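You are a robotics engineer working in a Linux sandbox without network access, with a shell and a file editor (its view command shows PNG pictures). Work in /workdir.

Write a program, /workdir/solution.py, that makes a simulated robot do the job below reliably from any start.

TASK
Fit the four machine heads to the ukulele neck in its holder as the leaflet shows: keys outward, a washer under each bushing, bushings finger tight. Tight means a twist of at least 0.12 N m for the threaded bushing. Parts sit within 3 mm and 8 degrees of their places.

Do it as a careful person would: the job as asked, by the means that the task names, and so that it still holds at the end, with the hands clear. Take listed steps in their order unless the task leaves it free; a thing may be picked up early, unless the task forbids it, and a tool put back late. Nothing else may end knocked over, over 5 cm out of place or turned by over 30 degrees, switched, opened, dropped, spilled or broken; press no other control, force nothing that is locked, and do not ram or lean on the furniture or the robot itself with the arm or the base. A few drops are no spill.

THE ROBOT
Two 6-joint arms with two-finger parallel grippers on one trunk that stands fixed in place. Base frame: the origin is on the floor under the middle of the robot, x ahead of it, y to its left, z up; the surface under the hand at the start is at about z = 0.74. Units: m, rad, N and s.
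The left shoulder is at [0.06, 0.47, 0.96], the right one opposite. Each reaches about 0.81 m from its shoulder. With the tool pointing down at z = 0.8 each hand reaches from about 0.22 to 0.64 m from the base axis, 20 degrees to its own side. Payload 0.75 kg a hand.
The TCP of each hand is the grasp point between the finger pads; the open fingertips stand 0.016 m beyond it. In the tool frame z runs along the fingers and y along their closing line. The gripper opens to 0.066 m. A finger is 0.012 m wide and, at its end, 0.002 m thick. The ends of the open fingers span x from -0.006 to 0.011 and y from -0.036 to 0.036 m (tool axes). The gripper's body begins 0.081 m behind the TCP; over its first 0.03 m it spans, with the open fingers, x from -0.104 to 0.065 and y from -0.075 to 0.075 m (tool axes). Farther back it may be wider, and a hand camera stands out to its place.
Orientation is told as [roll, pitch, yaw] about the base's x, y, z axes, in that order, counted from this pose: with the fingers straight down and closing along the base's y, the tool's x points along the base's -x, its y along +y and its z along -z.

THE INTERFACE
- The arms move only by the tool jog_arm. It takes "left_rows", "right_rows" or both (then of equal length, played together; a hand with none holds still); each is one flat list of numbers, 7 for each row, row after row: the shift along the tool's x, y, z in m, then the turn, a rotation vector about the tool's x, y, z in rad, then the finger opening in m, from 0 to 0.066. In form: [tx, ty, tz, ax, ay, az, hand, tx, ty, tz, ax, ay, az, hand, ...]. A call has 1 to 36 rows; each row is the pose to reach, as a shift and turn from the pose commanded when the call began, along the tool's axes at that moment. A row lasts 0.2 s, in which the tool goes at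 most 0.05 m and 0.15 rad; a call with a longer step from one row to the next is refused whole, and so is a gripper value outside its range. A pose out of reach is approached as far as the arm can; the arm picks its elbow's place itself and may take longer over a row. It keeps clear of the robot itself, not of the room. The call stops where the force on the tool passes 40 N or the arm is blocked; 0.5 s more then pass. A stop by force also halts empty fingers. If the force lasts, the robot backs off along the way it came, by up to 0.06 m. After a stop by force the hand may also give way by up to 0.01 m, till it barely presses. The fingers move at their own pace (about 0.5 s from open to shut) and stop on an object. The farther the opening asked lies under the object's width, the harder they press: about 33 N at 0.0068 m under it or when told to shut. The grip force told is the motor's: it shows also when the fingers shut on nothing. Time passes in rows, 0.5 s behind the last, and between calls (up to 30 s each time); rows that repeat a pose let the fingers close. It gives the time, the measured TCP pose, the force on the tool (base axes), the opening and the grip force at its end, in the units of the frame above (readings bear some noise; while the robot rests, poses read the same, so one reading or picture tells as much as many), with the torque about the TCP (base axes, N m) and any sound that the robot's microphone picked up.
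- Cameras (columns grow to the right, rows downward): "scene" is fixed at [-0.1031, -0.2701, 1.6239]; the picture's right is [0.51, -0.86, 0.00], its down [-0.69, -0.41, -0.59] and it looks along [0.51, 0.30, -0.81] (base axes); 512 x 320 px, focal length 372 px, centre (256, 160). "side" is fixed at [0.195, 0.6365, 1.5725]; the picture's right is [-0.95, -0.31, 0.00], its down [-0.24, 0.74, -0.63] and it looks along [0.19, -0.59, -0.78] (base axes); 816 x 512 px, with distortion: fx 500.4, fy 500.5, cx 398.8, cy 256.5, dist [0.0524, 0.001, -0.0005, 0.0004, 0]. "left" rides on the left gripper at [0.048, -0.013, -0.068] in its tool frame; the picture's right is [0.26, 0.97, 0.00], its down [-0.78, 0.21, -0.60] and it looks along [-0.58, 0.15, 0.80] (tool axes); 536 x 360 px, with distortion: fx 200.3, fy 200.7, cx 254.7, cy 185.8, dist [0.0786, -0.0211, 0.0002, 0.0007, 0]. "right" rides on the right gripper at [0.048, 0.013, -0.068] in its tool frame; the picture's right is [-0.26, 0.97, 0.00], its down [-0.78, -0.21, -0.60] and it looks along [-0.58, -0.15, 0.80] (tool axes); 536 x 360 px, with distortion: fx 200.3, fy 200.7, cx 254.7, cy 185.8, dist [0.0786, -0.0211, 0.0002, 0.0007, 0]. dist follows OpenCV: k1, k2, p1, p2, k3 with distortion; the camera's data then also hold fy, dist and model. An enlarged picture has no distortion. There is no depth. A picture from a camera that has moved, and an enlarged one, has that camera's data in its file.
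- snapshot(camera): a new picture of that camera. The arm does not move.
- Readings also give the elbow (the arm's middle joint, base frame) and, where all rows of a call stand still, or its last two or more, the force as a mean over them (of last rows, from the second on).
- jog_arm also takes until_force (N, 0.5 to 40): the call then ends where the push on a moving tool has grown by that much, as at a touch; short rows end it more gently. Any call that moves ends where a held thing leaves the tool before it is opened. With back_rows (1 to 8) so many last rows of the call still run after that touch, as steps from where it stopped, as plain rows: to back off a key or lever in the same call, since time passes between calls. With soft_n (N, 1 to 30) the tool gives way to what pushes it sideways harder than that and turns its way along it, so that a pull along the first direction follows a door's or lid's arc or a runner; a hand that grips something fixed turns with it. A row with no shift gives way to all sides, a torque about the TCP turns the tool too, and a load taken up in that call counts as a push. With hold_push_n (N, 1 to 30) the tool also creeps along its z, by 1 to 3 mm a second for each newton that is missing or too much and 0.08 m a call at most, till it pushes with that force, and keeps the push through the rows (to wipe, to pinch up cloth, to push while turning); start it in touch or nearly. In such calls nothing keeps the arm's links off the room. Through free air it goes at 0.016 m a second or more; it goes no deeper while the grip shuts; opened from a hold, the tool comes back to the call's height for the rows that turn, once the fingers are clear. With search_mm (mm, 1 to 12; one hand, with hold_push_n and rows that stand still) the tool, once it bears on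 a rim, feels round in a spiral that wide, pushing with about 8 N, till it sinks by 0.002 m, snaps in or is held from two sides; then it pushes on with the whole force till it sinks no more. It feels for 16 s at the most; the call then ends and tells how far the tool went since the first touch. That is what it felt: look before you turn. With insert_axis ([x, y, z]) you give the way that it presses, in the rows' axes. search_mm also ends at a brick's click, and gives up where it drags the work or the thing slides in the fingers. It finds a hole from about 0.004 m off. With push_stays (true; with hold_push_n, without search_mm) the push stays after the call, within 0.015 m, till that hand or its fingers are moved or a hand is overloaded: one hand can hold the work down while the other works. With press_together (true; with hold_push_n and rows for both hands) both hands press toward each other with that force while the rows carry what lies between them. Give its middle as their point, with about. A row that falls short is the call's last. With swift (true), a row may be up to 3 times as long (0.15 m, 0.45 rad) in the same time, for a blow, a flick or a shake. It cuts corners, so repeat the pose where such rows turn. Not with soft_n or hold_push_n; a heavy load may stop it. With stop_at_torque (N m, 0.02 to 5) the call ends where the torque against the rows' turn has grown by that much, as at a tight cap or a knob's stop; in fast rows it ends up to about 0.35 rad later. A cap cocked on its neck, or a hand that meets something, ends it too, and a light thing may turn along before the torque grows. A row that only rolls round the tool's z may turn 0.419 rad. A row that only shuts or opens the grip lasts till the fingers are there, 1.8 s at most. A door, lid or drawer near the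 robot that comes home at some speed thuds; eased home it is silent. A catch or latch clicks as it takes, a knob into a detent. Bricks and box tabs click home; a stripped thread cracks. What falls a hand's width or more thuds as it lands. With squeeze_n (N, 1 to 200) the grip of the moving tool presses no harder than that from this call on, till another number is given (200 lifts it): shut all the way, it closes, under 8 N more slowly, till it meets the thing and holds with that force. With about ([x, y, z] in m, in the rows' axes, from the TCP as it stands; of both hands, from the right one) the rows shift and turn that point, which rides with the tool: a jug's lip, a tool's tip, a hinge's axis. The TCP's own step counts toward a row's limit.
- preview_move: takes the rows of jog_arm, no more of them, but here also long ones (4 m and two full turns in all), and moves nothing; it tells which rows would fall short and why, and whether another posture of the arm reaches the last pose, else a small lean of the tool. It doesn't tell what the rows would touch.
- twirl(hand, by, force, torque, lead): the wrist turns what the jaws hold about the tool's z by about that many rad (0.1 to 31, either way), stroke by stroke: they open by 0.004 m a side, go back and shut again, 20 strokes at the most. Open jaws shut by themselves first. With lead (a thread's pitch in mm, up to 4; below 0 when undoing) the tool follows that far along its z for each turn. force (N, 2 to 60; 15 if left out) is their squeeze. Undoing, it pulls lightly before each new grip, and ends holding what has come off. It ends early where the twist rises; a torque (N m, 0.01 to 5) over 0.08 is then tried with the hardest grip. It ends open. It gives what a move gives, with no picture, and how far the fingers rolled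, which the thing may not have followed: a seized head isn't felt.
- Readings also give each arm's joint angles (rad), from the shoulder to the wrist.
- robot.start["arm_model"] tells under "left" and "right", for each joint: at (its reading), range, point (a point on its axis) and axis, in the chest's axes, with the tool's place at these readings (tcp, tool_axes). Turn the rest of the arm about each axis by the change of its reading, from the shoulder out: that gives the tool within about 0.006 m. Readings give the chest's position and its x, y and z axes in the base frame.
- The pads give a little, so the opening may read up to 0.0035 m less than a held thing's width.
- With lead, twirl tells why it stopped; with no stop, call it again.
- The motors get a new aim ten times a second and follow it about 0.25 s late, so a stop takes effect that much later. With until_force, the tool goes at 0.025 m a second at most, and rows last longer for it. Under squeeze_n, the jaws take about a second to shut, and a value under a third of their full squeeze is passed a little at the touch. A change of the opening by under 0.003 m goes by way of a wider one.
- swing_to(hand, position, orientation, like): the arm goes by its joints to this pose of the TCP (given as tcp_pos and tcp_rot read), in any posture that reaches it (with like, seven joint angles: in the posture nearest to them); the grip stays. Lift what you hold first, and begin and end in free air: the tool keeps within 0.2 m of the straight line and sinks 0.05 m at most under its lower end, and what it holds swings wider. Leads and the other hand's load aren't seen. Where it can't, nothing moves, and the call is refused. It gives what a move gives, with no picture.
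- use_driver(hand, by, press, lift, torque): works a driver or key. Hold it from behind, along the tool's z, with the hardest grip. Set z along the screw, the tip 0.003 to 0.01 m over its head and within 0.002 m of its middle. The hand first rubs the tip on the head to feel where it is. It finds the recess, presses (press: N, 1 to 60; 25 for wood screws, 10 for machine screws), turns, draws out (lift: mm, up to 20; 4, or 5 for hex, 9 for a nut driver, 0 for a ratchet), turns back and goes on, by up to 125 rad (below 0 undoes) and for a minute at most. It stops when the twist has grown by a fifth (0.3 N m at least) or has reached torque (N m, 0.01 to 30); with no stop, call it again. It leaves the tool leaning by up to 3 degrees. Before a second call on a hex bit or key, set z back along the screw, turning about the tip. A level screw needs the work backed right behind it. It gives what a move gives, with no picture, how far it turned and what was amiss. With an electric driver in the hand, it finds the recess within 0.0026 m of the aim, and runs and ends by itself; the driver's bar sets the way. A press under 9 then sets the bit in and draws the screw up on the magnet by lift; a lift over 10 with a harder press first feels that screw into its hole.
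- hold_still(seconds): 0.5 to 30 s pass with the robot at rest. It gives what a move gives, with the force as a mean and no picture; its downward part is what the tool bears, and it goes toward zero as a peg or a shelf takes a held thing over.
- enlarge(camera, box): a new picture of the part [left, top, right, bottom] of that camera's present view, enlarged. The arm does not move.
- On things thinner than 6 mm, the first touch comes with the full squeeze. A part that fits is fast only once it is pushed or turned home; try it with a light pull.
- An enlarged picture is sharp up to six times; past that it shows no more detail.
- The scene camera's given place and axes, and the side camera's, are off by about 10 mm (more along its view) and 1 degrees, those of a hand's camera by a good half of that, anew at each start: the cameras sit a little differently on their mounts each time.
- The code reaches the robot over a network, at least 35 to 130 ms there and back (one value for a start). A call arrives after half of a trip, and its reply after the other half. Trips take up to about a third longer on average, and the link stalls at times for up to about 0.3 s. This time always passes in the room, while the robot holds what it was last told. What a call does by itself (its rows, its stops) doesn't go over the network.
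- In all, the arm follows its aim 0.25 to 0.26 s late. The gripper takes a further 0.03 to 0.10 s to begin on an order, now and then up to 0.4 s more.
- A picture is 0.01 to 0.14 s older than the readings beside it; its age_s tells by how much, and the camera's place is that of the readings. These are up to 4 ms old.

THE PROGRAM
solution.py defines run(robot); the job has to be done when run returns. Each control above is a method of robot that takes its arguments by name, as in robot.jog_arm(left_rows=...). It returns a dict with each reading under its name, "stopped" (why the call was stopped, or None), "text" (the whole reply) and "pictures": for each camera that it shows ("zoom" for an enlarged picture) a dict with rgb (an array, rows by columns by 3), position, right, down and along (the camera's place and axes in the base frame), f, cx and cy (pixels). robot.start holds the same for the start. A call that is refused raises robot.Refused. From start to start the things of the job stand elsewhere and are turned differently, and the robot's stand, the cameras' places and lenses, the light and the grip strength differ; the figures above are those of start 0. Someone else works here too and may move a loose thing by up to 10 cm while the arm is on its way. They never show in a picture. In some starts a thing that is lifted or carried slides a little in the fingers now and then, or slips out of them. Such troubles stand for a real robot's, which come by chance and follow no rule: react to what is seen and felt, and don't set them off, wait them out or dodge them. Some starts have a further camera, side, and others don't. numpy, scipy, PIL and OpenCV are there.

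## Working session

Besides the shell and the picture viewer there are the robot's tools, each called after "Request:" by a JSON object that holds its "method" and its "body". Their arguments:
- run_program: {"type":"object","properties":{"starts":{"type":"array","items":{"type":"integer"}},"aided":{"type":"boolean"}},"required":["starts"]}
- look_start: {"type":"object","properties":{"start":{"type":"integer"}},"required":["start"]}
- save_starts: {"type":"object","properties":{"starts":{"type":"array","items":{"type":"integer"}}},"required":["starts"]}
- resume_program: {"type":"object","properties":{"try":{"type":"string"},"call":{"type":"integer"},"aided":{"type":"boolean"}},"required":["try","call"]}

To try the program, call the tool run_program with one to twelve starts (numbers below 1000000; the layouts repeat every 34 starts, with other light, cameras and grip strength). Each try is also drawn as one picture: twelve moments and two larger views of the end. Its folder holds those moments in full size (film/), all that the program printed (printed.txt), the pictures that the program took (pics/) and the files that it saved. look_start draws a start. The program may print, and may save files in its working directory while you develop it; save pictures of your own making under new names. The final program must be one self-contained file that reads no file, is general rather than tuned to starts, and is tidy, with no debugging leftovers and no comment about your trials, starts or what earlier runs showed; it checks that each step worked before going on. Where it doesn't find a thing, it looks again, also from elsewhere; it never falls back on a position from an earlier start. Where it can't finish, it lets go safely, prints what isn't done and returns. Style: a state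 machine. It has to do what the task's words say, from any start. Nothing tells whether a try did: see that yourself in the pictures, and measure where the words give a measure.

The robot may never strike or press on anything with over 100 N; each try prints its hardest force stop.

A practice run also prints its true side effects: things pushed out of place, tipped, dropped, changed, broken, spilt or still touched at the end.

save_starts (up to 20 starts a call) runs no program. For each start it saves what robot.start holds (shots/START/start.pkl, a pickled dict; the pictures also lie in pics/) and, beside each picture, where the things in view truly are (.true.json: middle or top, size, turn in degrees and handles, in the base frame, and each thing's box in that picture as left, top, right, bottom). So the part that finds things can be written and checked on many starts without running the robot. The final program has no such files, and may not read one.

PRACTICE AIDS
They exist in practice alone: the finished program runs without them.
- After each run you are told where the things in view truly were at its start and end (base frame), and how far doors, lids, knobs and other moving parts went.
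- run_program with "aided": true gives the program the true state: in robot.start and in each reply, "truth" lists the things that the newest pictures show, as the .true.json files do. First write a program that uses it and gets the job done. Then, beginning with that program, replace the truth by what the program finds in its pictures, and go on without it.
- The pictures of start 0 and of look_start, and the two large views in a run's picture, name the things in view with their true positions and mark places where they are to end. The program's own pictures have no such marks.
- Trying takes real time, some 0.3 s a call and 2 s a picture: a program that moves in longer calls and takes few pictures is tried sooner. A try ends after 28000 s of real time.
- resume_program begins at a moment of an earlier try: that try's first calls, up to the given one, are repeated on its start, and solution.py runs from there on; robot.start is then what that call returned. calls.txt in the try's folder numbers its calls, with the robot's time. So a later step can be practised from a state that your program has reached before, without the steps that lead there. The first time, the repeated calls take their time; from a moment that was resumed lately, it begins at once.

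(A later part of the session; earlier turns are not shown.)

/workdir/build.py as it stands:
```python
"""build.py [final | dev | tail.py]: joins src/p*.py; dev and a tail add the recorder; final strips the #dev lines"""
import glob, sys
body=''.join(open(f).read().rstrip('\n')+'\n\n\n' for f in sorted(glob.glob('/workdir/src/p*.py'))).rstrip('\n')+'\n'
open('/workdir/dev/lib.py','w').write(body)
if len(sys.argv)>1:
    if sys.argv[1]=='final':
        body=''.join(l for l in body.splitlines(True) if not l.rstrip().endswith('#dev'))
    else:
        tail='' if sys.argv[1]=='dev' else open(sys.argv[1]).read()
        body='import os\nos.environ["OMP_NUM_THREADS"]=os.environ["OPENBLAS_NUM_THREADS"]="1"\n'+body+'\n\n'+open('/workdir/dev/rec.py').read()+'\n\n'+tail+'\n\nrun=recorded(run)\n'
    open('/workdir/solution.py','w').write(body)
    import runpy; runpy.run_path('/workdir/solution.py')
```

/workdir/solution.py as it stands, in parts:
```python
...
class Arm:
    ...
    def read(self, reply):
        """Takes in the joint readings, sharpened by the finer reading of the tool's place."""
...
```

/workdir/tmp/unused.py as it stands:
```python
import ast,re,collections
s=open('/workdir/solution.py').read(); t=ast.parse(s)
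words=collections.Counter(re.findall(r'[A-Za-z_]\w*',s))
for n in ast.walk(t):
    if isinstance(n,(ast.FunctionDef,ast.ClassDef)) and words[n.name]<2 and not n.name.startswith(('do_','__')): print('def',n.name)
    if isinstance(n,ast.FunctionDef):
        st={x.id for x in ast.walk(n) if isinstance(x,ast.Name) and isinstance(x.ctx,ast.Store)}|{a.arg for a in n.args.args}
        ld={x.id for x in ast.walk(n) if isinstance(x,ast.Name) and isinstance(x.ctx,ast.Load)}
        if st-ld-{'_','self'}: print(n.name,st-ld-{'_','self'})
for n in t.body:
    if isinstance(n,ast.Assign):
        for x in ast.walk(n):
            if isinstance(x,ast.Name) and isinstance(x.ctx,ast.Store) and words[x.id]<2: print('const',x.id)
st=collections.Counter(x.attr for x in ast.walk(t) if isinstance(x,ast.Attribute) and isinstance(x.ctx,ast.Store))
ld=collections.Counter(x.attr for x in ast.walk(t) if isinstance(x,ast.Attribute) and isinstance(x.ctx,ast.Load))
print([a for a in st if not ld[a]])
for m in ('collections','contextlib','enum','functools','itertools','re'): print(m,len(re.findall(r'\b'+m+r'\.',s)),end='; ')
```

Request:
{"method": "run_program", "body": {"starts": [238,240,242,243,245,247,249,252,255,256,261,266]}}

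```text
start 238: the program ran to its end; ended at 2778 s after 1479 calls; force stops 0; side effects: none; picture: runs/044_start238/film.png
truly, at the start (base frame, m): machine head middle [0.552, -0.104, 0.765], turned -102.0 degrees; machine head middle [0.383, 0.256, 0.765], turned 158.0 degrees; machine head middle [0.485, -0.185, 0.765], turned -84.0 degrees; machine head middle [0.467, -0.115, 0.765], turned -118.0 degrees; bass ukulele neck middle [0.294, 0.169, 0.754], turned -89.0 degrees; washer middle [0.265, -0.133, 0.759], turned -90.0 degrees; washer middle [0.265, -0.178, 0.759], turned -90.0 degrees; washer middle [0.265, -0.223, 0.759], turned -90.0 degrees; washer middle [0.265, -0.268, 0.759], turned -90.0 degrees; threaded bushing middle [0.534, -0.233, 0.747], turned 40.0 degrees; threaded bushing middle [0.553, -0.181, 0.747], turned 40.0 degrees; threaded bushing middle [0.208, -0.115, 0.747], turned -159.0 degrees; threaded bushing middle [0.382, -0.086, 0.747], turned -115.0 degrees; washer board middle [0.29, -0.2, 0.749], turned -90.0 degrees; leaflet middle [0.705, 0.165, 0.873], turned -105.0 degrees
truly, at the end (base frame, m): machine head middle [0.415, 0.048, 0.783], turned 88.0 degrees; machine head middle [0.495, 0.046, 0.783], turned -92.0 degrees; machine head middle [0.495, -0.007, 0.783], turned -91.0 degrees; machine head middle [0.415, -0.007, 0.783], turned 88.0 degrees; bass ukulele neck middle [0.455, 0.175, 0.788], turned -90.0 degrees; washer middle [0.478, -0.007, 0.789], turned 173.0 degrees; washer middle [0.478, 0.047, 0.789], turned 116.0 degrees; washer middle [0.432, -0.007, 0.789], turned 143.0 degrees; washer middle [0.432, 0.047, 0.789], turned 154.0 degrees; threaded bushing middle [0.478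, -0.007, 0.789], turned -62.0 degrees; threaded bushing middle [0.432, -0.007, 0.789], turned 59.0 degrees; threaded bushing middle [0.432, 0.047, 0.789], turned 58.0 degrees; threaded bushing middle [0.478, 0.047, 0.789], turned -93.0 degrees; control knob middle [0.28, 0.5, 0.758], turned -90.0 degrees; control knob middle [0.35, 0.5, 0.758], turned -90.0 degrees; switch tip middle [0.28, 0.57, 0.759], turned -90.0 degrees
Pick: the machine head isn't seen in the fingers.
Pick: stopped in row 4 (left hand): the held thing left the tool; the commanded pose is now the measured one.
Place: stopped in row 7 (left hand): the held thing left the tool; the commanded pose is now the measured one.
Done: all parts are fitted and the bushings are tight.

start 240: the program ran to its end; ended at 2398 s after 1308 calls; force stops 0; side effects: none; picture: runs/044_start240/film.png
truly, at the start (base frame, m): machine head middle [0.451, -0.13, 0.765], turned 7.0 degrees; machine head middle [0.498, -0.22, 0.765], turned 65.0 degrees; machine head middle [0.562, -0.096, 0.765], turned 85.0 degrees; machine head middle [0.379, -0.238, 0.765], turned 92.0 degrees; bass ukulele neck middle [0.279, 0.185, 0.754], turned -80.0 degrees; washer middle [0.249, -0.141, 0.759], turned -93.0 degrees; washer middle [0.247, -0.186, 0.759], turned -93.0 degrees; washer middle [0.244, -0.231, 0.759], turned -93.0 degrees; washer middle [0.242, -0.276, 0.759], turned -93.0 degrees; threaded bushing middle [0.281, -0.272, 0.757], turned -123.0 degrees; threaded bushing middle [0.45, -0.315, 0.747], turned 50.0 degrees; threaded bushing middle [0.247, -0.076, 0.747], turned 57.0 degrees; threaded bushing middle [0.62, -0.233, 0.747], turned 100.0 degrees; washer board middle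 [0.27, -0.21, 0.749], turned -93.0 degrees; leaflet middle [0.7, 0.16, 0.873], turned -90.0 degrees
truly, at the end (base frame, m): machine head middle [0.495, -0.007, 0.783], turned -92.0 degrees; machine head middle [0.495, 0.047, 0.783], turned -92.0 degrees; machine head middle [0.415, 0.048, 0.783], turned 88.0 degrees; machine head middle [0.415, -0.006, 0.783], turned 88.0 degrees; bass ukulele neck middle [0.455, 0.175, 0.788], turned -90.0 degrees; washer middle [0.478, -0.007, 0.789], turned 147.0 degrees; washer middle [0.478, 0.047, 0.789], turned 124.0 degrees; washer middle [0.432, -0.007, 0.789], turned 116.0 degrees; washer middle [0.432, 0.047, 0.789], turned 115.0 degrees; threaded bushing middle [0.432, 0.047, 0.789], turned 130.0 degrees; threaded bushing middle [0.432, -0.007, 0.789], turned 58.0 degrees; threaded bushing middle [0.478, 0.047, 0.789], turned 136.0 degrees; threaded bushing middle [0.478, -0.007, 0.789], turned 118.0 degrees; control knob middle [0.28, 0.5, 0.758], turned -90.0 degrees; control knob middle [0.35, 0.5, 0.758], turned -90.0 degrees; knob board middle [0.315, 0.535, 0.748], turned -90.0 degrees
Pick: the machine head isn't seen in the fingers.
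Done: all parts are fitted and the bushings are tight.

start 242: the program ran to its end; ended at 2354 s after 1370 calls; force stops 0; side effects: none; picture: runs/044_start242/film.png
truly, at the start (base frame, m): machine head middle [0.471, -0.087, 0.765], turned -32.0 degrees; machine head middle [0.652, -0.115, 0.765], turned -52.0 degrees; machine head middle [0.202, 0.054, 0.765], turned -176.0 degrees; machine head middle [0.551, -0.13, 0.765], turned 23.0 degrees; bass ukulele neck middle [0.309, 0.264, 0.754], turned -99.0 degrees; washer middle [0.265, -0.083, 0.759], turned -90.0 degrees; washer middle [0.265, -0.128, 0.759], turned -90.0 degrees; washer middle [0.265, -0.173, 0.759], turned -90.0 degrees; washer middle [0.265, -0.218, 0.759], turned -90.0 degrees; threaded bushing middle [0.248, 0.002, 0.747], turned 178.0 degrees; threaded bushing middle [0.432, -0.046, 0.747], turned 109.0 degrees; threaded bushing middle [0.397, -0.088, 0.747], turned 89.0 degrees; threaded bushing middle [0.335, -0.007, 0.747], turned 103.0 degrees; washer board middle [0.29, -0.15, 0.749], turned -90.0 degrees; leaflet middle [0.709, 0.209, 0.873], turned -106.0 degrees
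truly, at the end (base frame, m): machine head middle [0.495, 0.042, 0.783], turned -92.0 degrees; machine head middle [0.415, 0.098, 0.783], turned 88.0 degrees; machine head middle [0.495, 0.096, 0.783], turned -92.0 degrees; machine head middle [0.415, 0.043, 0.783], turned 88.0 degrees; bass ukulele neck middle [0.455, 0.225, 0.788], turned -90.0 degrees; washer middle [0.478, 0.043, 0.789], turned -2.0 degrees; washer middle [0.432, 0.043, 0.789], turned 170.0 degrees; washer middle [0.478, 0.097, 0.789], turned 132.0 degrees; washer middle [0.432, 0.097, 0.789], turned 150.0 degrees; threaded bushing middle [0.478, 0.097, 0.789], turned -94.0 degrees; threaded bushing middle [0.432, 0.097, 0.789], turned -173.0 degrees; threaded bushing middle [0.432, 0.043, 0.789], turned 59.0 degrees; threaded bushing middle [0.478, 0.043, 0.789], turned 90.0 degrees; control knob middle [0.28, 0.55, 0.758], turned -90.0 degrees; control knob middle [0.35, 0.55, 0.758], turned -90.0 degrees; knob board middle [0.315, 0.585, 0.748], turned -90.0 degrees
Done: all parts are fitted and the bushings are tight.

start 243: the program ran to its end; ended at 3509 s after 1721 calls; force stops 0; side effects: none; picture: runs/044_start243/film.png
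truly, at the start (base frame, m): machine head middle [0.535, -0.098, 0.765], turned 104.0 degrees; machine head middle [0.615, -0.158, 0.765], turned 104.0 degrees; machine head middle [0.57, -0.268, 0.765], turned 161.0 degrees; machine head middle [0.692, -0.273, 0.765], turned -133.0 degrees; bass ukulele neck middle [0.393, 0.143, 0.754], turned -92.0 degrees; washer middle [0.365, -0.133, 0.759], turned -90.0 degrees; washer middle [0.365, -0.178, 0.759], turned -90.0 degrees; washer middle [0.365, -0.223, 0.759], turned -90.0 degrees; washer middle [0.365, -0.268, 0.759], turned -90.0 degrees; threaded bushing middle [0.512, -0.16, 0.747], turned -171.0 degrees; threaded bushing middle [0.625, -0.217, 0.747], turned -72.0 degrees; threaded bushing middle [0.678, -0.144, 0.747], turned -168.0 degrees; threaded bushing middle [0.298, -0.22, 0.747], turned -52.0 degrees; washer board middle [0.39, -0.2, 0.749], turned -90.0 degrees
truly, at the end (base frame, m): machine head middle [0.595, 0.047, 0.783], turned -90.0 degrees; machine head middle [0.515, -0.007, 0.783], turned 90.0 degrees; machine head middle [0.595, -0.007, 0.783], turned -91.0 degrees; machine head middle [0.515, 0.047, 0.783], turned 89.0 degrees; bass ukulele neck middle [0.555, 0.175, 0.788], turned -90.0 degrees; washer middle [0.532, -0.007, 0.789], turned 111.0 degrees; washer middle [0.578, 0.047, 0.789], turned -39.0 degrees; washer middle [0.532, 0.047, 0.789], turned 131.0 degrees; washer middle [0.578, -0.007, 0.789], turned 53.0 degrees; threaded bushing middle [0.532, 0.047, 0.789], turned 122.0 degrees; threaded bushing middle [0.532, -0.007, 0.789], turned -73.0 degrees; threaded bushing middle [0.578, -0.007, 0.789], turned 103.0 degrees; threaded bushing middle [0.578, 0.047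, 0.789], turned 112.0 degrees; control knob middle [0.38, 0.5, 0.758], turned -90.0 degrees; control knob middle [0.45, 0.5, 0.758], turned -90.0 degrees; knob board middle [0.415, 0.535, 0.748], turned -90.0 degrees
Place: the machine head has turned in the fingers.
Pick: the neck isn't seen in the fingers.
Recover: stopped in row 7 (left hand): the held thing left the tool; the commanded pose is now the measured one.
Done: all parts are fitted and the bushings are tight.

start 245: the program ran to its end; ended at 2160 s after 1221 calls; force stops 0; side effects: none; picture: runs/044_start245/film.png
truly, at the start (base frame, m): machine head middle [0.438, -0.044, 0.765], turned -106.0 degrees; machine head middle [0.616, -0.132, 0.765], turned 129.0 degrees; machine head middle [0.393, 0.011, 0.765], turned -94.0 degrees; machine head middle [0.477, -0.139, 0.765], turned -64.0 degrees; bass ukulele neck middle [0.285, 0.326, 0.754], turned -93.0 degrees; washer middle [0.24, -0.033, 0.759], turned -82.0 degrees; washer middle [0.246, -0.078, 0.759], turned -82.0 degrees; washer middle [0.252, -0.122, 0.759], turned -82.0 degrees; washer middle [0.259, -0.167, 0.759], turned -82.0 degrees; threaded bushing middle [0.364, 0.19, 0.747], turned 7.0 degrees; threaded bushing middle [0.304, 0.038, 0.747], turned -93.0 degrees; threaded bushing middle [0.495, 0.005, 0.747], turned 174.0 degrees; threaded bushing middle [0.414, -0.097, 0.747], turned -65.0 degrees; washer board middle [0.274, -0.096, 0.749], turned -82.0 degrees; leaflet middle [0.702, 0.15, 0.873], turned -96.0 degrees
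truly, at the end (base frame, m): machine head middle [0.415, 0.093, 0.783], turned 88.0 degrees; machine head middle [0.415, 0.148, 0.783], turned 88.0 degrees; machine head middle [0.495, 0.092, 0.783], turned -91.0 degrees; machine head middle [0.495, 0.147, 0.783], turned -92.0 degrees; bass ukulele neck middle [0.456, 0.275, 0.788], turned -90.0 degrees; washer middle [0.478, 0.093, 0.789], turned 44.0 degrees; washer middle [0.432, 0.093, 0.789], turned 54.0 degrees; washer middle [0.478, 0.147, 0.789], turned 28.0 degrees; washer middle [0.432, 0.147, 0.789], turned 33.0 degrees; threaded bushing middle [0.432, 0.093, 0.789], turned -34.0 degrees; threaded bushing middle [0.478, 0.093, 0.789], turned -92.0 degrees; threaded bushing middle [0.478, 0.147, 0.789], turned 149.0 degrees; threaded bushing middle [0.432, 0.147, 0.789], turned -122.0 degrees; control knob middle [0.28, 0.6, 0.758], turned -90.0 degrees; control knob middle [0.35, 0.6, 0.758], turned -90.0 degrees; knob board middle [0.315, 0.635, 0.748], turned -90.0 degrees
Done: all parts are fitted and the bushings are tight.

start 247: the program ran to its end; ended at 2888 s after 1805 calls; force stops 0; side effects: none; picture: runs/044_start247/film.png
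truly, at the start (base frame, m): machine head middle [0.266, 0.068, 0.765], turned 180.0 degrees; machine head middle [0.462, -0.051, 0.765], turned 126.0 degrees; machine head middle [0.681, -0.184, 0.765], turned -112.0 degrees; machine head middle [0.581, -0.196, 0.765], turned 48.0 degrees; bass ukulele neck middle [0.34, 0.213, 0.754], turned -90.0 degrees; washer middle [0.324, -0.092, 0.759], turned -87.0 degrees; washer middle [0.326, -0.137, 0.759], turned -87.0 degrees; washer middle [0.329, -0.181, 0.759], turned -87.0 degrees; washer middle [0.331, -0.226, 0.759], turned -87.0 degrees; threaded bushing middle [0.483, -0.159, 0.747], turned 179.0 degrees; threaded bushing middle [0.423, 0.184, 0.747], turned -112.0 degrees; threaded bushing middle [0.275, -0.147, 0.747], turned 81.0 degrees; threaded bushing middle [0.41, 0.074, 0.747], turned -70.0 degrees; washer board middle [0.352, -0.158, 0.749], turned -87.0 degrees; leaflet middle [0.726, 0.143, 0.873], turned -92.0 degrees
truly, at the end (base frame, m): machine head middle [0.545, 0.042, 0.783], turned -92.0 degrees; machine head middle [0.465, 0.043, 0.783], turned 88.0 degrees; machine head middle [0.465, 0.098, 0.783], turned 89.0 degrees; machine head middle [0.545, 0.097, 0.783], turned -91.0 degrees; bass ukulele neck middle [0.505, 0.225, 0.788], turned -90.0 degrees; washer middle [0.528, 0.043, 0.789], turned -128.0 degrees; washer middle [0.482, 0.043, 0.789], turned 153.0 degrees; washer middle [0.528, 0.097, 0.789], turned -89.0 degrees; washer middle [0.482, 0.097, 0.789], turned -91.0 degrees; threaded bushing middle [0.482, 0.097, 0.789], turned -151.0 degrees; threaded bushing middle [0.528, 0.043, 0.789], turned -150.0 degrees; threaded bushing middle [0.482, 0.043, 0.789], turned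 -66.0 degrees; threaded bushing middle [0.528, 0.097, 0.789], turned 156.0 degrees; control knob middle [0.33, 0.55, 0.758], turned -90.0 degrees; control knob middle [0.4, 0.55, 0.758], turned -90.0 degrees; knob board middle [0.365, 0.585, 0.748], turned -90.0 degrees
Place: the machine head doesn't go in.
Place: the machine head doesn't go in.
Done: all parts are fitted and the bushings are tight.

start 249: the program ran to its end; ended at 2259 s after 1202 calls; force stops 0; side effects: none; picture: runs/044_start249/film.png
truly, at the start (base frame, m): machine head middle [0.417, -0.267, 0.765], turned -20.0 degrees; machine head middle [0.49, -0.139, 0.765], turned 98.0 degrees; machine head middle [0.407, -0.166, 0.765], turned -107.0 degrees; machine head middle [0.636, -0.236, 0.765], turned -57.0 degrees; bass ukulele neck middle [0.269, 0.135, 0.754], turned -101.0 degrees; washer middle [0.238, -0.154, 0.759], turned -90.0 degrees; washer middle [0.238, -0.199, 0.759], turned -90.0 degrees; washer middle [0.238, -0.244, 0.759], turned -90.0 degrees; washer middle [0.239, -0.289, 0.759], turned -90.0 degrees; threaded bushing middle [0.385, 0.246, 0.747], turned -122.0 degrees; threaded bushing middle [0.414, -0.093, 0.747], turned -102.0 degrees; threaded bushing middle [0.539, -0.082, 0.747], turned -55.0 degrees; threaded bushing middle [0.351, -0.225, 0.747], turned -152.0 degrees; washer board middle [0.263, -0.221, 0.749], turned -90.0 degrees; leaflet middle [0.718, 0.147, 0.873], turned -89.0 degrees
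truly, at the end (base frame, m): machine head middle [0.415, 0.048, 0.783], turned 88.0 degrees; machine head middle [0.415, -0.006, 0.783], turned 88.0 degrees; machine head middle [0.495, -0.007, 0.783], turned -92.0 degrees; machine head middle [0.495, 0.047, 0.783], turned -92.0 degrees; bass ukulele neck middle [0.455, 0.175, 0.788], turned -90.0 degrees; washer middle [0.478, -0.007, 0.789], turned 164.0 degrees; washer middle [0.432, -0.007, 0.789], turned 140.0 degrees; washer middle [0.478, 0.047, 0.789], turned 170.0 degrees; washer middle [0.432, 0.047, 0.789], turned 153.0 degrees; threaded bushing middle [0.478, 0.047, 0.789], turned -153.0 degrees; threaded bushing middle [0.478, -0.007, 0.789], turned -129.0 degrees; threaded bushing middle [0.432, 0.047, 0.789], turned -125.0 degrees; threaded bushing middle [0.432, -0.007, 0.789], turned 179.0 degrees; control knob middle [0.28, 0.5, 0.758], turned -90.0 degrees; control knob middle [0.35, 0.5, 0.758], turned -90.0 degrees; knob board middle [0.315, 0.535, 0.748], turned -90.0 degrees
Done: all parts are fitted and the bushings are tight.

start 252: the program ran to its end; ended at 2233 s after 1215 calls; force stops 0; side effects: none; picture: runs/044_start252/film.png
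truly, at the start (base frame, m): machine head middle [0.632, -0.237, 0.765], turned -172.0 degrees; machine head middle [0.539, -0.174, 0.765], turned -90.0 degrees; machine head middle [0.503, -0.274, 0.765], turned 112.0 degrees; machine head middle [0.407, -0.158, 0.765], turned 163.0 degrees; bass ukulele neck middle [0.3, 0.221, 0.754], turned -86.0 degrees; washer middle [0.265, -0.133, 0.759], turned -90.0 degrees; washer middle [0.265, -0.178, 0.759], turned -90.0 degrees; washer middle [0.265, -0.223, 0.759], turned -90.0 degrees; washer middle [0.265, -0.268, 0.759], turned -90.0 degrees; threaded bushing middle [0.545, -0.103, 0.747], turned -142.0 degrees; threaded bushing middle [0.392, -0.292, 0.747], turned -171.0 degrees; threaded bushing middle [0.291, -0.042, 0.747], turned 36.0 degrees; threaded bushing middle [0.247, -0.053, 0.747], turned -104.0 degrees; washer board middle [0.29, -0.2, 0.749], turned -90.0 degrees
truly, at the end (base frame, m): machine head middle [0.415, 0.047, 0.783], turned 88.0 degrees; machine head middle [0.495, -0.008, 0.783], turned -92.0 degrees; machine head middle [0.415, -0.007, 0.783], turned 88.0 degrees; machine head middle [0.495, 0.046, 0.783], turned -92.0 degrees; bass ukulele neck middle [0.455, 0.175, 0.788], turned -90.0 degrees; washer middle [0.478, -0.007, 0.789], turned 156.0 degrees; washer middle [0.478, 0.047, 0.789], turned 170.0 degrees; washer middle [0.432, -0.007, 0.789], turned 171.0 degrees; washer middle [0.432, 0.047, 0.789], turned 153.0 degrees; threaded bushing middle [0.432, 0.047, 0.789], turned -124.0 degrees; threaded bushing middle [0.432, -0.007, 0.789], turned -125.0 degrees; threaded bushing middle [0.478, -0.007, 0.789], turned -3.0 degrees; threaded bushing middle [0.478, 0.047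, 0.789], turned 25.0 degrees; control knob middle [0.28, 0.5, 0.758], turned -90.0 degrees; control knob middle [0.35, 0.5, 0.758], turned -90.0 degrees; knob board middle [0.315, 0.535, 0.748], turned -90.0 degrees
Done: all parts are fitted and the bushings are tight.

start 255: the program ran to its end; ended at 2897 s after 1803 calls; force stops 0; side effects: none; picture: runs/044_start255/film.png
truly, at the start (base frame, m): machine head middle [0.445, -0.21, 0.765], turned -2.0 degrees; machine head middle [0.561, -0.1, 0.765], turned 154.0 degrees; machine head middle [0.468, -0.102, 0.765], turned -104.0 degrees; machine head middle [0.631, -0.214, 0.765], turned 38.0 degrees; bass ukulele neck middle [0.313, 0.212, 0.754], turned -87.0 degrees; washer middle [0.332, -0.086, 0.759], turned -91.0 degrees; washer middle [0.331, -0.131, 0.759], turned -91.0 degrees; washer middle [0.33, -0.176, 0.759], turned -91.0 degrees; washer middle [0.329, -0.221, 0.759], turned -91.0 degrees; threaded bushing middle [0.424, 0.27, 0.747], turned 140.0 degrees; threaded bushing middle [0.27, -0.171, 0.747], turned 15.0 degrees; threaded bushing middle [0.614, 0.018, 0.747], turned 139.0 degrees; threaded bushing middle [0.551, -0.236, 0.747], turned -148.0 degrees; washer board middle [0.356, -0.154, 0.749], turned -91.0 degrees
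truly, at the end (base frame, m): machine head middle [0.545, 0.096, 0.783], turned -92.0 degrees; machine head middle [0.465, 0.097, 0.783], turned 90.0 degrees; machine head middle [0.545, 0.042, 0.783], turned -92.0 degrees; machine head middle [0.465, 0.043, 0.783], turned 88.0 degrees; bass ukulele neck middle [0.505, 0.225, 0.788], turned -90.0 degrees; washer middle [0.528, 0.043, 0.789], turned -104.0 degrees; washer middle [0.482, 0.043, 0.789], turned -127.0 degrees; washer middle [0.482, 0.097, 0.789], turned 43.0 degrees; washer middle [0.528, 0.097, 0.789], turned 56.0 degrees; threaded bushing middle [0.528, 0.043, 0.789], turned 150.0 degrees; threaded bushing middle [0.528, 0.097, 0.789], turned 29.0 degrees; threaded bushing middle [0.482, 0.097, 0.789], turned 120.0 degrees; threaded bushing middle [0.482, 0.043, 0.789], turned -63.0 degrees; control knob middle [0.33, 0.55, 0.758], turned -90.0 degrees; control knob middle [0.4, 0.55, 0.758], turned -90.0 degrees; knob board middle [0.365, 0.585, 0.748], turned -90.0 degrees
Pick: the bushing is no longer there.
Place: the machine head doesn't go in.
Place: the machine head doesn't go in.
Pick: the washer doesn't lie as it seemed to.
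Pick: the washer doesn't lie as it seemed to.
Done: all parts are fitted and the bushings are tight.

start 256: the program ran to its end; ended at 2322 s after 1359 calls; force stops 0; side effects: none; picture: runs/044_start256/film.png
truly, at the start (base frame, m): machine head middle [0.524, -0.194, 0.765], turned 118.0 degrees; machine head middle [0.615, -0.108, 0.765], turned -10.0 degrees; machine head middle [0.568, -0.006, 0.765], turned -78.0 degrees; machine head middle [0.447, -0.129, 0.765], turned 153.0 degrees; bass ukulele neck middle [0.331, 0.296, 0.754], turned -82.0 degrees; washer middle [0.296, -0.028, 0.759], turned -80.0 degrees; washer middle [0.304, -0.072, 0.759], turned -80.0 degrees; washer middle [0.312, -0.117, 0.759], turned -80.0 degrees; washer middle [0.319, -0.161, 0.759], turned -80.0 degrees; threaded bushing middle [0.45, -0.02, 0.747], turned -108.0 degrees; threaded bushing middle [0.566, -0.059, 0.747], turned 118.0 degrees; threaded bushing middle [0.461, -0.06, 0.747], turned 144.0 degrees; threaded bushing middle [0.261, 0.041, 0.747], turned -83.0 degrees; washer board middle [0.333, -0.09, 0.749], turned -80.0 degrees
truly, at the end (base frame, m): machine head middle [0.545, 0.146, 0.783], turned -92.0 degrees; machine head middle [0.465, 0.147, 0.783], turned 90.0 degrees; machine head middle [0.545, 0.092, 0.783], turned -92.0 degrees; machine head middle [0.465, 0.093, 0.783], turned 88.0 degrees; bass ukulele neck middle [0.506, 0.275, 0.788], turned -90.0 degrees; washer middle [0.528, 0.093, 0.789], turned -131.0 degrees; washer middle [0.528, 0.147, 0.789], turned -92.0 degrees; washer middle [0.482, 0.093, 0.789], turned -98.0 degrees; washer middle [0.482, 0.147, 0.789], turned -127.0 degrees; threaded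 bushing middle [0.528, 0.147, 0.789], turned -84.0 degrees; threaded bushing middle [0.482, 0.147, 0.789], turned 88.0 degrees; threaded bushing middle [0.482, 0.093, 0.789], turned 148.0 degrees; threaded bushing middle [0.528, 0.093, 0.789], turned 24.0 degrees; control knob middle [0.33, 0.6, 0.758], turned -90.0 degrees; control knob middle [0.4, 0.6, 0.758], turned -90.0 degrees; knob board middle [0.365, 0.635, 0.748], turned -90.0 degrees
Done: all parts are fitted and the bushings are tight.

start 261: the program ran to its end; ended at 2576 s after 1364 calls; force stops 0; side effects: none; picture: runs/044_start261/film.png
truly, at the start (base frame, m): machine head middle [0.518, -0.194, 0.765], turned 43.0 degrees; machine head middle [0.459, -0.298, 0.765], turned -177.0 degrees; machine head middle [0.615, -0.336, 0.765], turned -33.0 degrees; machine head middle [0.608, -0.183, 0.765], turned 156.0 degrees; bass ukulele neck middle [0.362, 0.172, 0.754], turned -90.0 degrees; washer middle [0.31, -0.199, 0.759], turned -89.0 degrees; washer middle [0.311, -0.244, 0.759], turned -89.0 degrees; washer middle [0.312, -0.289, 0.759], turned -89.0 degrees; washer middle [0.313, -0.334, 0.759], turned -89.0 degrees; threaded bushing middle [0.425, -0.138, 0.747], turned -53.0 degrees; threaded bushing middle [0.291, -0.104, 0.747], turned 1.0 degrees; threaded bushing middle [0.515, -0.323, 0.747], turned -176.0 degrees; threaded bushing middle [0.264, 0.023, 0.747], turned -107.0 degrees; washer board middle [0.337, -0.266, 0.749], turned -89.0 degrees
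truly, at the end (base frame, m): machine head middle [0.465, -0.003, 0.783], turned 88.0 degrees; machine head middle [0.545, -0.003, 0.783], turned -92.0 degrees; machine head middle [0.545, -0.058, 0.783], turned -92.0 degrees; machine head middle [0.465, -0.057, 0.783], turned 88.0 degrees; bass ukulele neck middle [0.505, 0.125, 0.788], turned -90.0 degrees; washer middle [0.528, -0.003, 0.789], turned -34.0 degrees; washer middle [0.482, -0.003, 0.789], turned -28.0 degrees; washer middle [0.528, -0.057, 0.789], turned -26.0 degrees; washer middle [0.482, -0.057, 0.789], turned -38.0 degrees; threaded bushing middle [0.482, -0.003, 0.789], turned -56.0 degrees; threaded bushing middle [0.528, -0.003, 0.789], turned 31.0 degrees; threaded bushing middle [0.528, -0.057, 0.789], turned 168.0 degrees; threaded bushing middle [0.482, -0.057, 0.789], turned 77.0 degrees; control knob middle [0.33, 0.45, 0.758], turned -90.0 degrees; switch tip middle [0.33, 0.52, 0.759], turned -90.0 degrees; control knob middle [0.4, 0.45, 0.758], turned -90.0 degrees
Place: the machine head isn't seen in the fingers.
Done: all parts are fitted and the bushings are tight.

start 266: the program ran to its end; ended at 2501 s after 1278 calls; force stops 0; side effects: none; picture: runs/044_start266/film.png
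truly, at the start (base frame, m): machine head middle [0.276, 0.028, 0.765], turned -176.0 degrees; machine head middle [0.544, -0.148, 0.765], turned -85.0 degrees; machine head middle [0.459, -0.192, 0.765], turned 82.0 degrees; machine head middle [0.589, -0.273, 0.765], turned -48.0 degrees; bass ukulele neck middle [0.361, 0.15, 0.754], turned -88.0 degrees; washer middle [0.308, -0.125, 0.759], turned -95.0 degrees; washer middle [0.304, -0.17, 0.759], turned -95.0 degrees; washer middle [0.3, -0.215, 0.759], turned -95.0 degrees; washer middle [0.296, -0.26, 0.759], turned -95.0 degrees; threaded bushing middle [0.459, -0.114, 0.747], turned 125.0 degrees; threaded bushing middle [0.569, -0.215, 0.747], turned -17.0 degrees; threaded bushing middle [0.359, -0.3, 0.747], turned -152.0 degrees; threaded bushing middle [0.43, -0.291, 0.747], turned 157.0 degrees; washer board middle [0.327, -0.195, 0.749], turned -95.0 degrees
truly, at the end (base frame, m): machine head middle [0.545, 0.046, 0.783], turned -92.0 degrees; machine head middle [0.545, -0.008, 0.783], turned -92.0 degrees; machine head middle [0.465, -0.007, 0.783], turned 88.0 degrees; machine head middle [0.465, 0.048, 0.783], turned 88.0 degrees; bass ukulele neck middle [0.505, 0.175, 0.788], turned -90.0 degrees; washer middle [0.528, -0.007, 0.789], turned -69.0 degrees; washer middle [0.528, 0.047, 0.789], turned 150.0 degrees; washer middle [0.482, -0.007, 0.789], turned -56.0 degrees; washer middle [0.482, 0.047, 0.789], turned 150.0 degrees; threaded bushing middle [0.528, -0.007, 0.789], turned 113.0 degrees; threaded bushing middle [0.528, 0.047, 0.789], turned -62.0 degrees; threaded bushing middle [0.482, 0.047, 0.789], turned -33.0 degrees; threaded bushing middle [0.482, -0.007, 0.789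], turned -176.0 degrees; control knob middle [0.33, 0.5, 0.758], turned -90.0 degrees; control knob middle [0.4, 0.5, 0.758], turned -90.0 degrees; switch tip middle [0.33, 0.57, 0.759], turned -90.0 degrees
Tighten: stopped in row 7 (left hand): the held thing left the tool; the commanded pose is now the measured one.
Done: all parts are fitted and the bushings are tight.
```

```bash
cd /workdir && python3 build.py final && python3 tmp/unused.py; wc solution.py; awk 'length>124' solution.py | wc -l; grep -nE "log\(|snap\(|#dev|open\(|imwrite|pickle|truth|\.save" solution.py | head -20; python3 -c "import ast;ast.parse(open('solution.py').read())"; diff -r src src_ctx13a && echo same
```

```text
[]
collections 1; contextlib 1; enum 1; functools 2; itertools 7; re 1;   2154  13459 109288 solution.py
0
347:        return cv2.GaussianBlur(np.log(self.rgb.astype(np.float32) + 12), (0, 0), blur)
373:        colours = np.log(sample(self.rgb, self.pixels(points)[None])[0] + 12.0)
same
```

```bash
cd /workdir && grep -niE "trial|earlier run|start [0-9]|batch|debug|todo|practice|tried|runs? show" solution.py; sed -n 1,60p solution.py; python3 -m pyflakes solution.py 2>&1 | head; grep -n "print(" solution.py
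```

```text
1440:        tried, doubts = [], []
1443:            if (self.has_rival(part, [other for other in tried if other.kind is part.kind])
1446:            tried.append(part)
"""Fits four machine heads, the neck, four washers and four bushings together in the holder.

The arms are first calibrated on the holder. Things are found by fitting the edges of their shapes to the pictures
of the hands' cameras. The state machine, Job, is at the end of the file.
"""
import collections
import contextlib
import enum
import functools
import itertools
import re

import cv2
import numpy as np

# ---------------------------------------------------------------------------------------------
# Geometry. A pose is a 4 x 4 matrix; lengths are in metres and angles in radians.
# ---------------------------------------------------------------------------------------------

MM, DEG = 1e-3, np.pi / 180
X, Y, Z = np.eye(3)


def unit(v):
    v = np.asarray(v, float)
    return v / (np.linalg.norm(v, axis=-1, keepdims=True) + 1e-12)


def norm(v):
    return np.linalg.norm(v, axis=-1)


def wrap(angle, period=2 * np.pi):
    return (angle + period / 2) % period - period / 2


def turn(vector):
    """The rotation matrix of a rotation vector."""
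    return cv2.Rodrigues(np.array(vector, float))[0]


def turn_vector(R):
    """The rotation vector of a rotation matrix."""
    w = np.array([R[2, 1] - R[1, 2], R[0, 2] - R[2, 0], R[1, 0] - R[0, 1]]) / 2
    sine, cosine = np.sqrt(w @ w), (np.trace(R) - 1) / 2
    if cosine < -0.99:
        return cv2.Rodrigues(np.ascontiguousarray(R))[0].ravel()
    return w * (np.arctan2(sine, cosine) / sine if sine > 1e-9 else 1.0)


def swing(a, b):
    """The shortest rotation that takes direction a to direction b."""
    axis = np.cross(a, b)
    return turn(unit(axis) * np.arctan2(norm(axis), np.dot(a, b)))


def pose(p=(0, 0, 0), R=np.eye(3)):
    M = np.eye(4)
    M[:3, :3], M[:3, 3] = R, p
    return M
python3.13: No module named pyflakes
2138:                print(f"{state.name.capitalize().replace('_', ' ')}: {setback}.")
2150:        print("Not done - " + "; ".join(left) + "." if left else "Done: all parts are fitted and the bushings are tight.")
```

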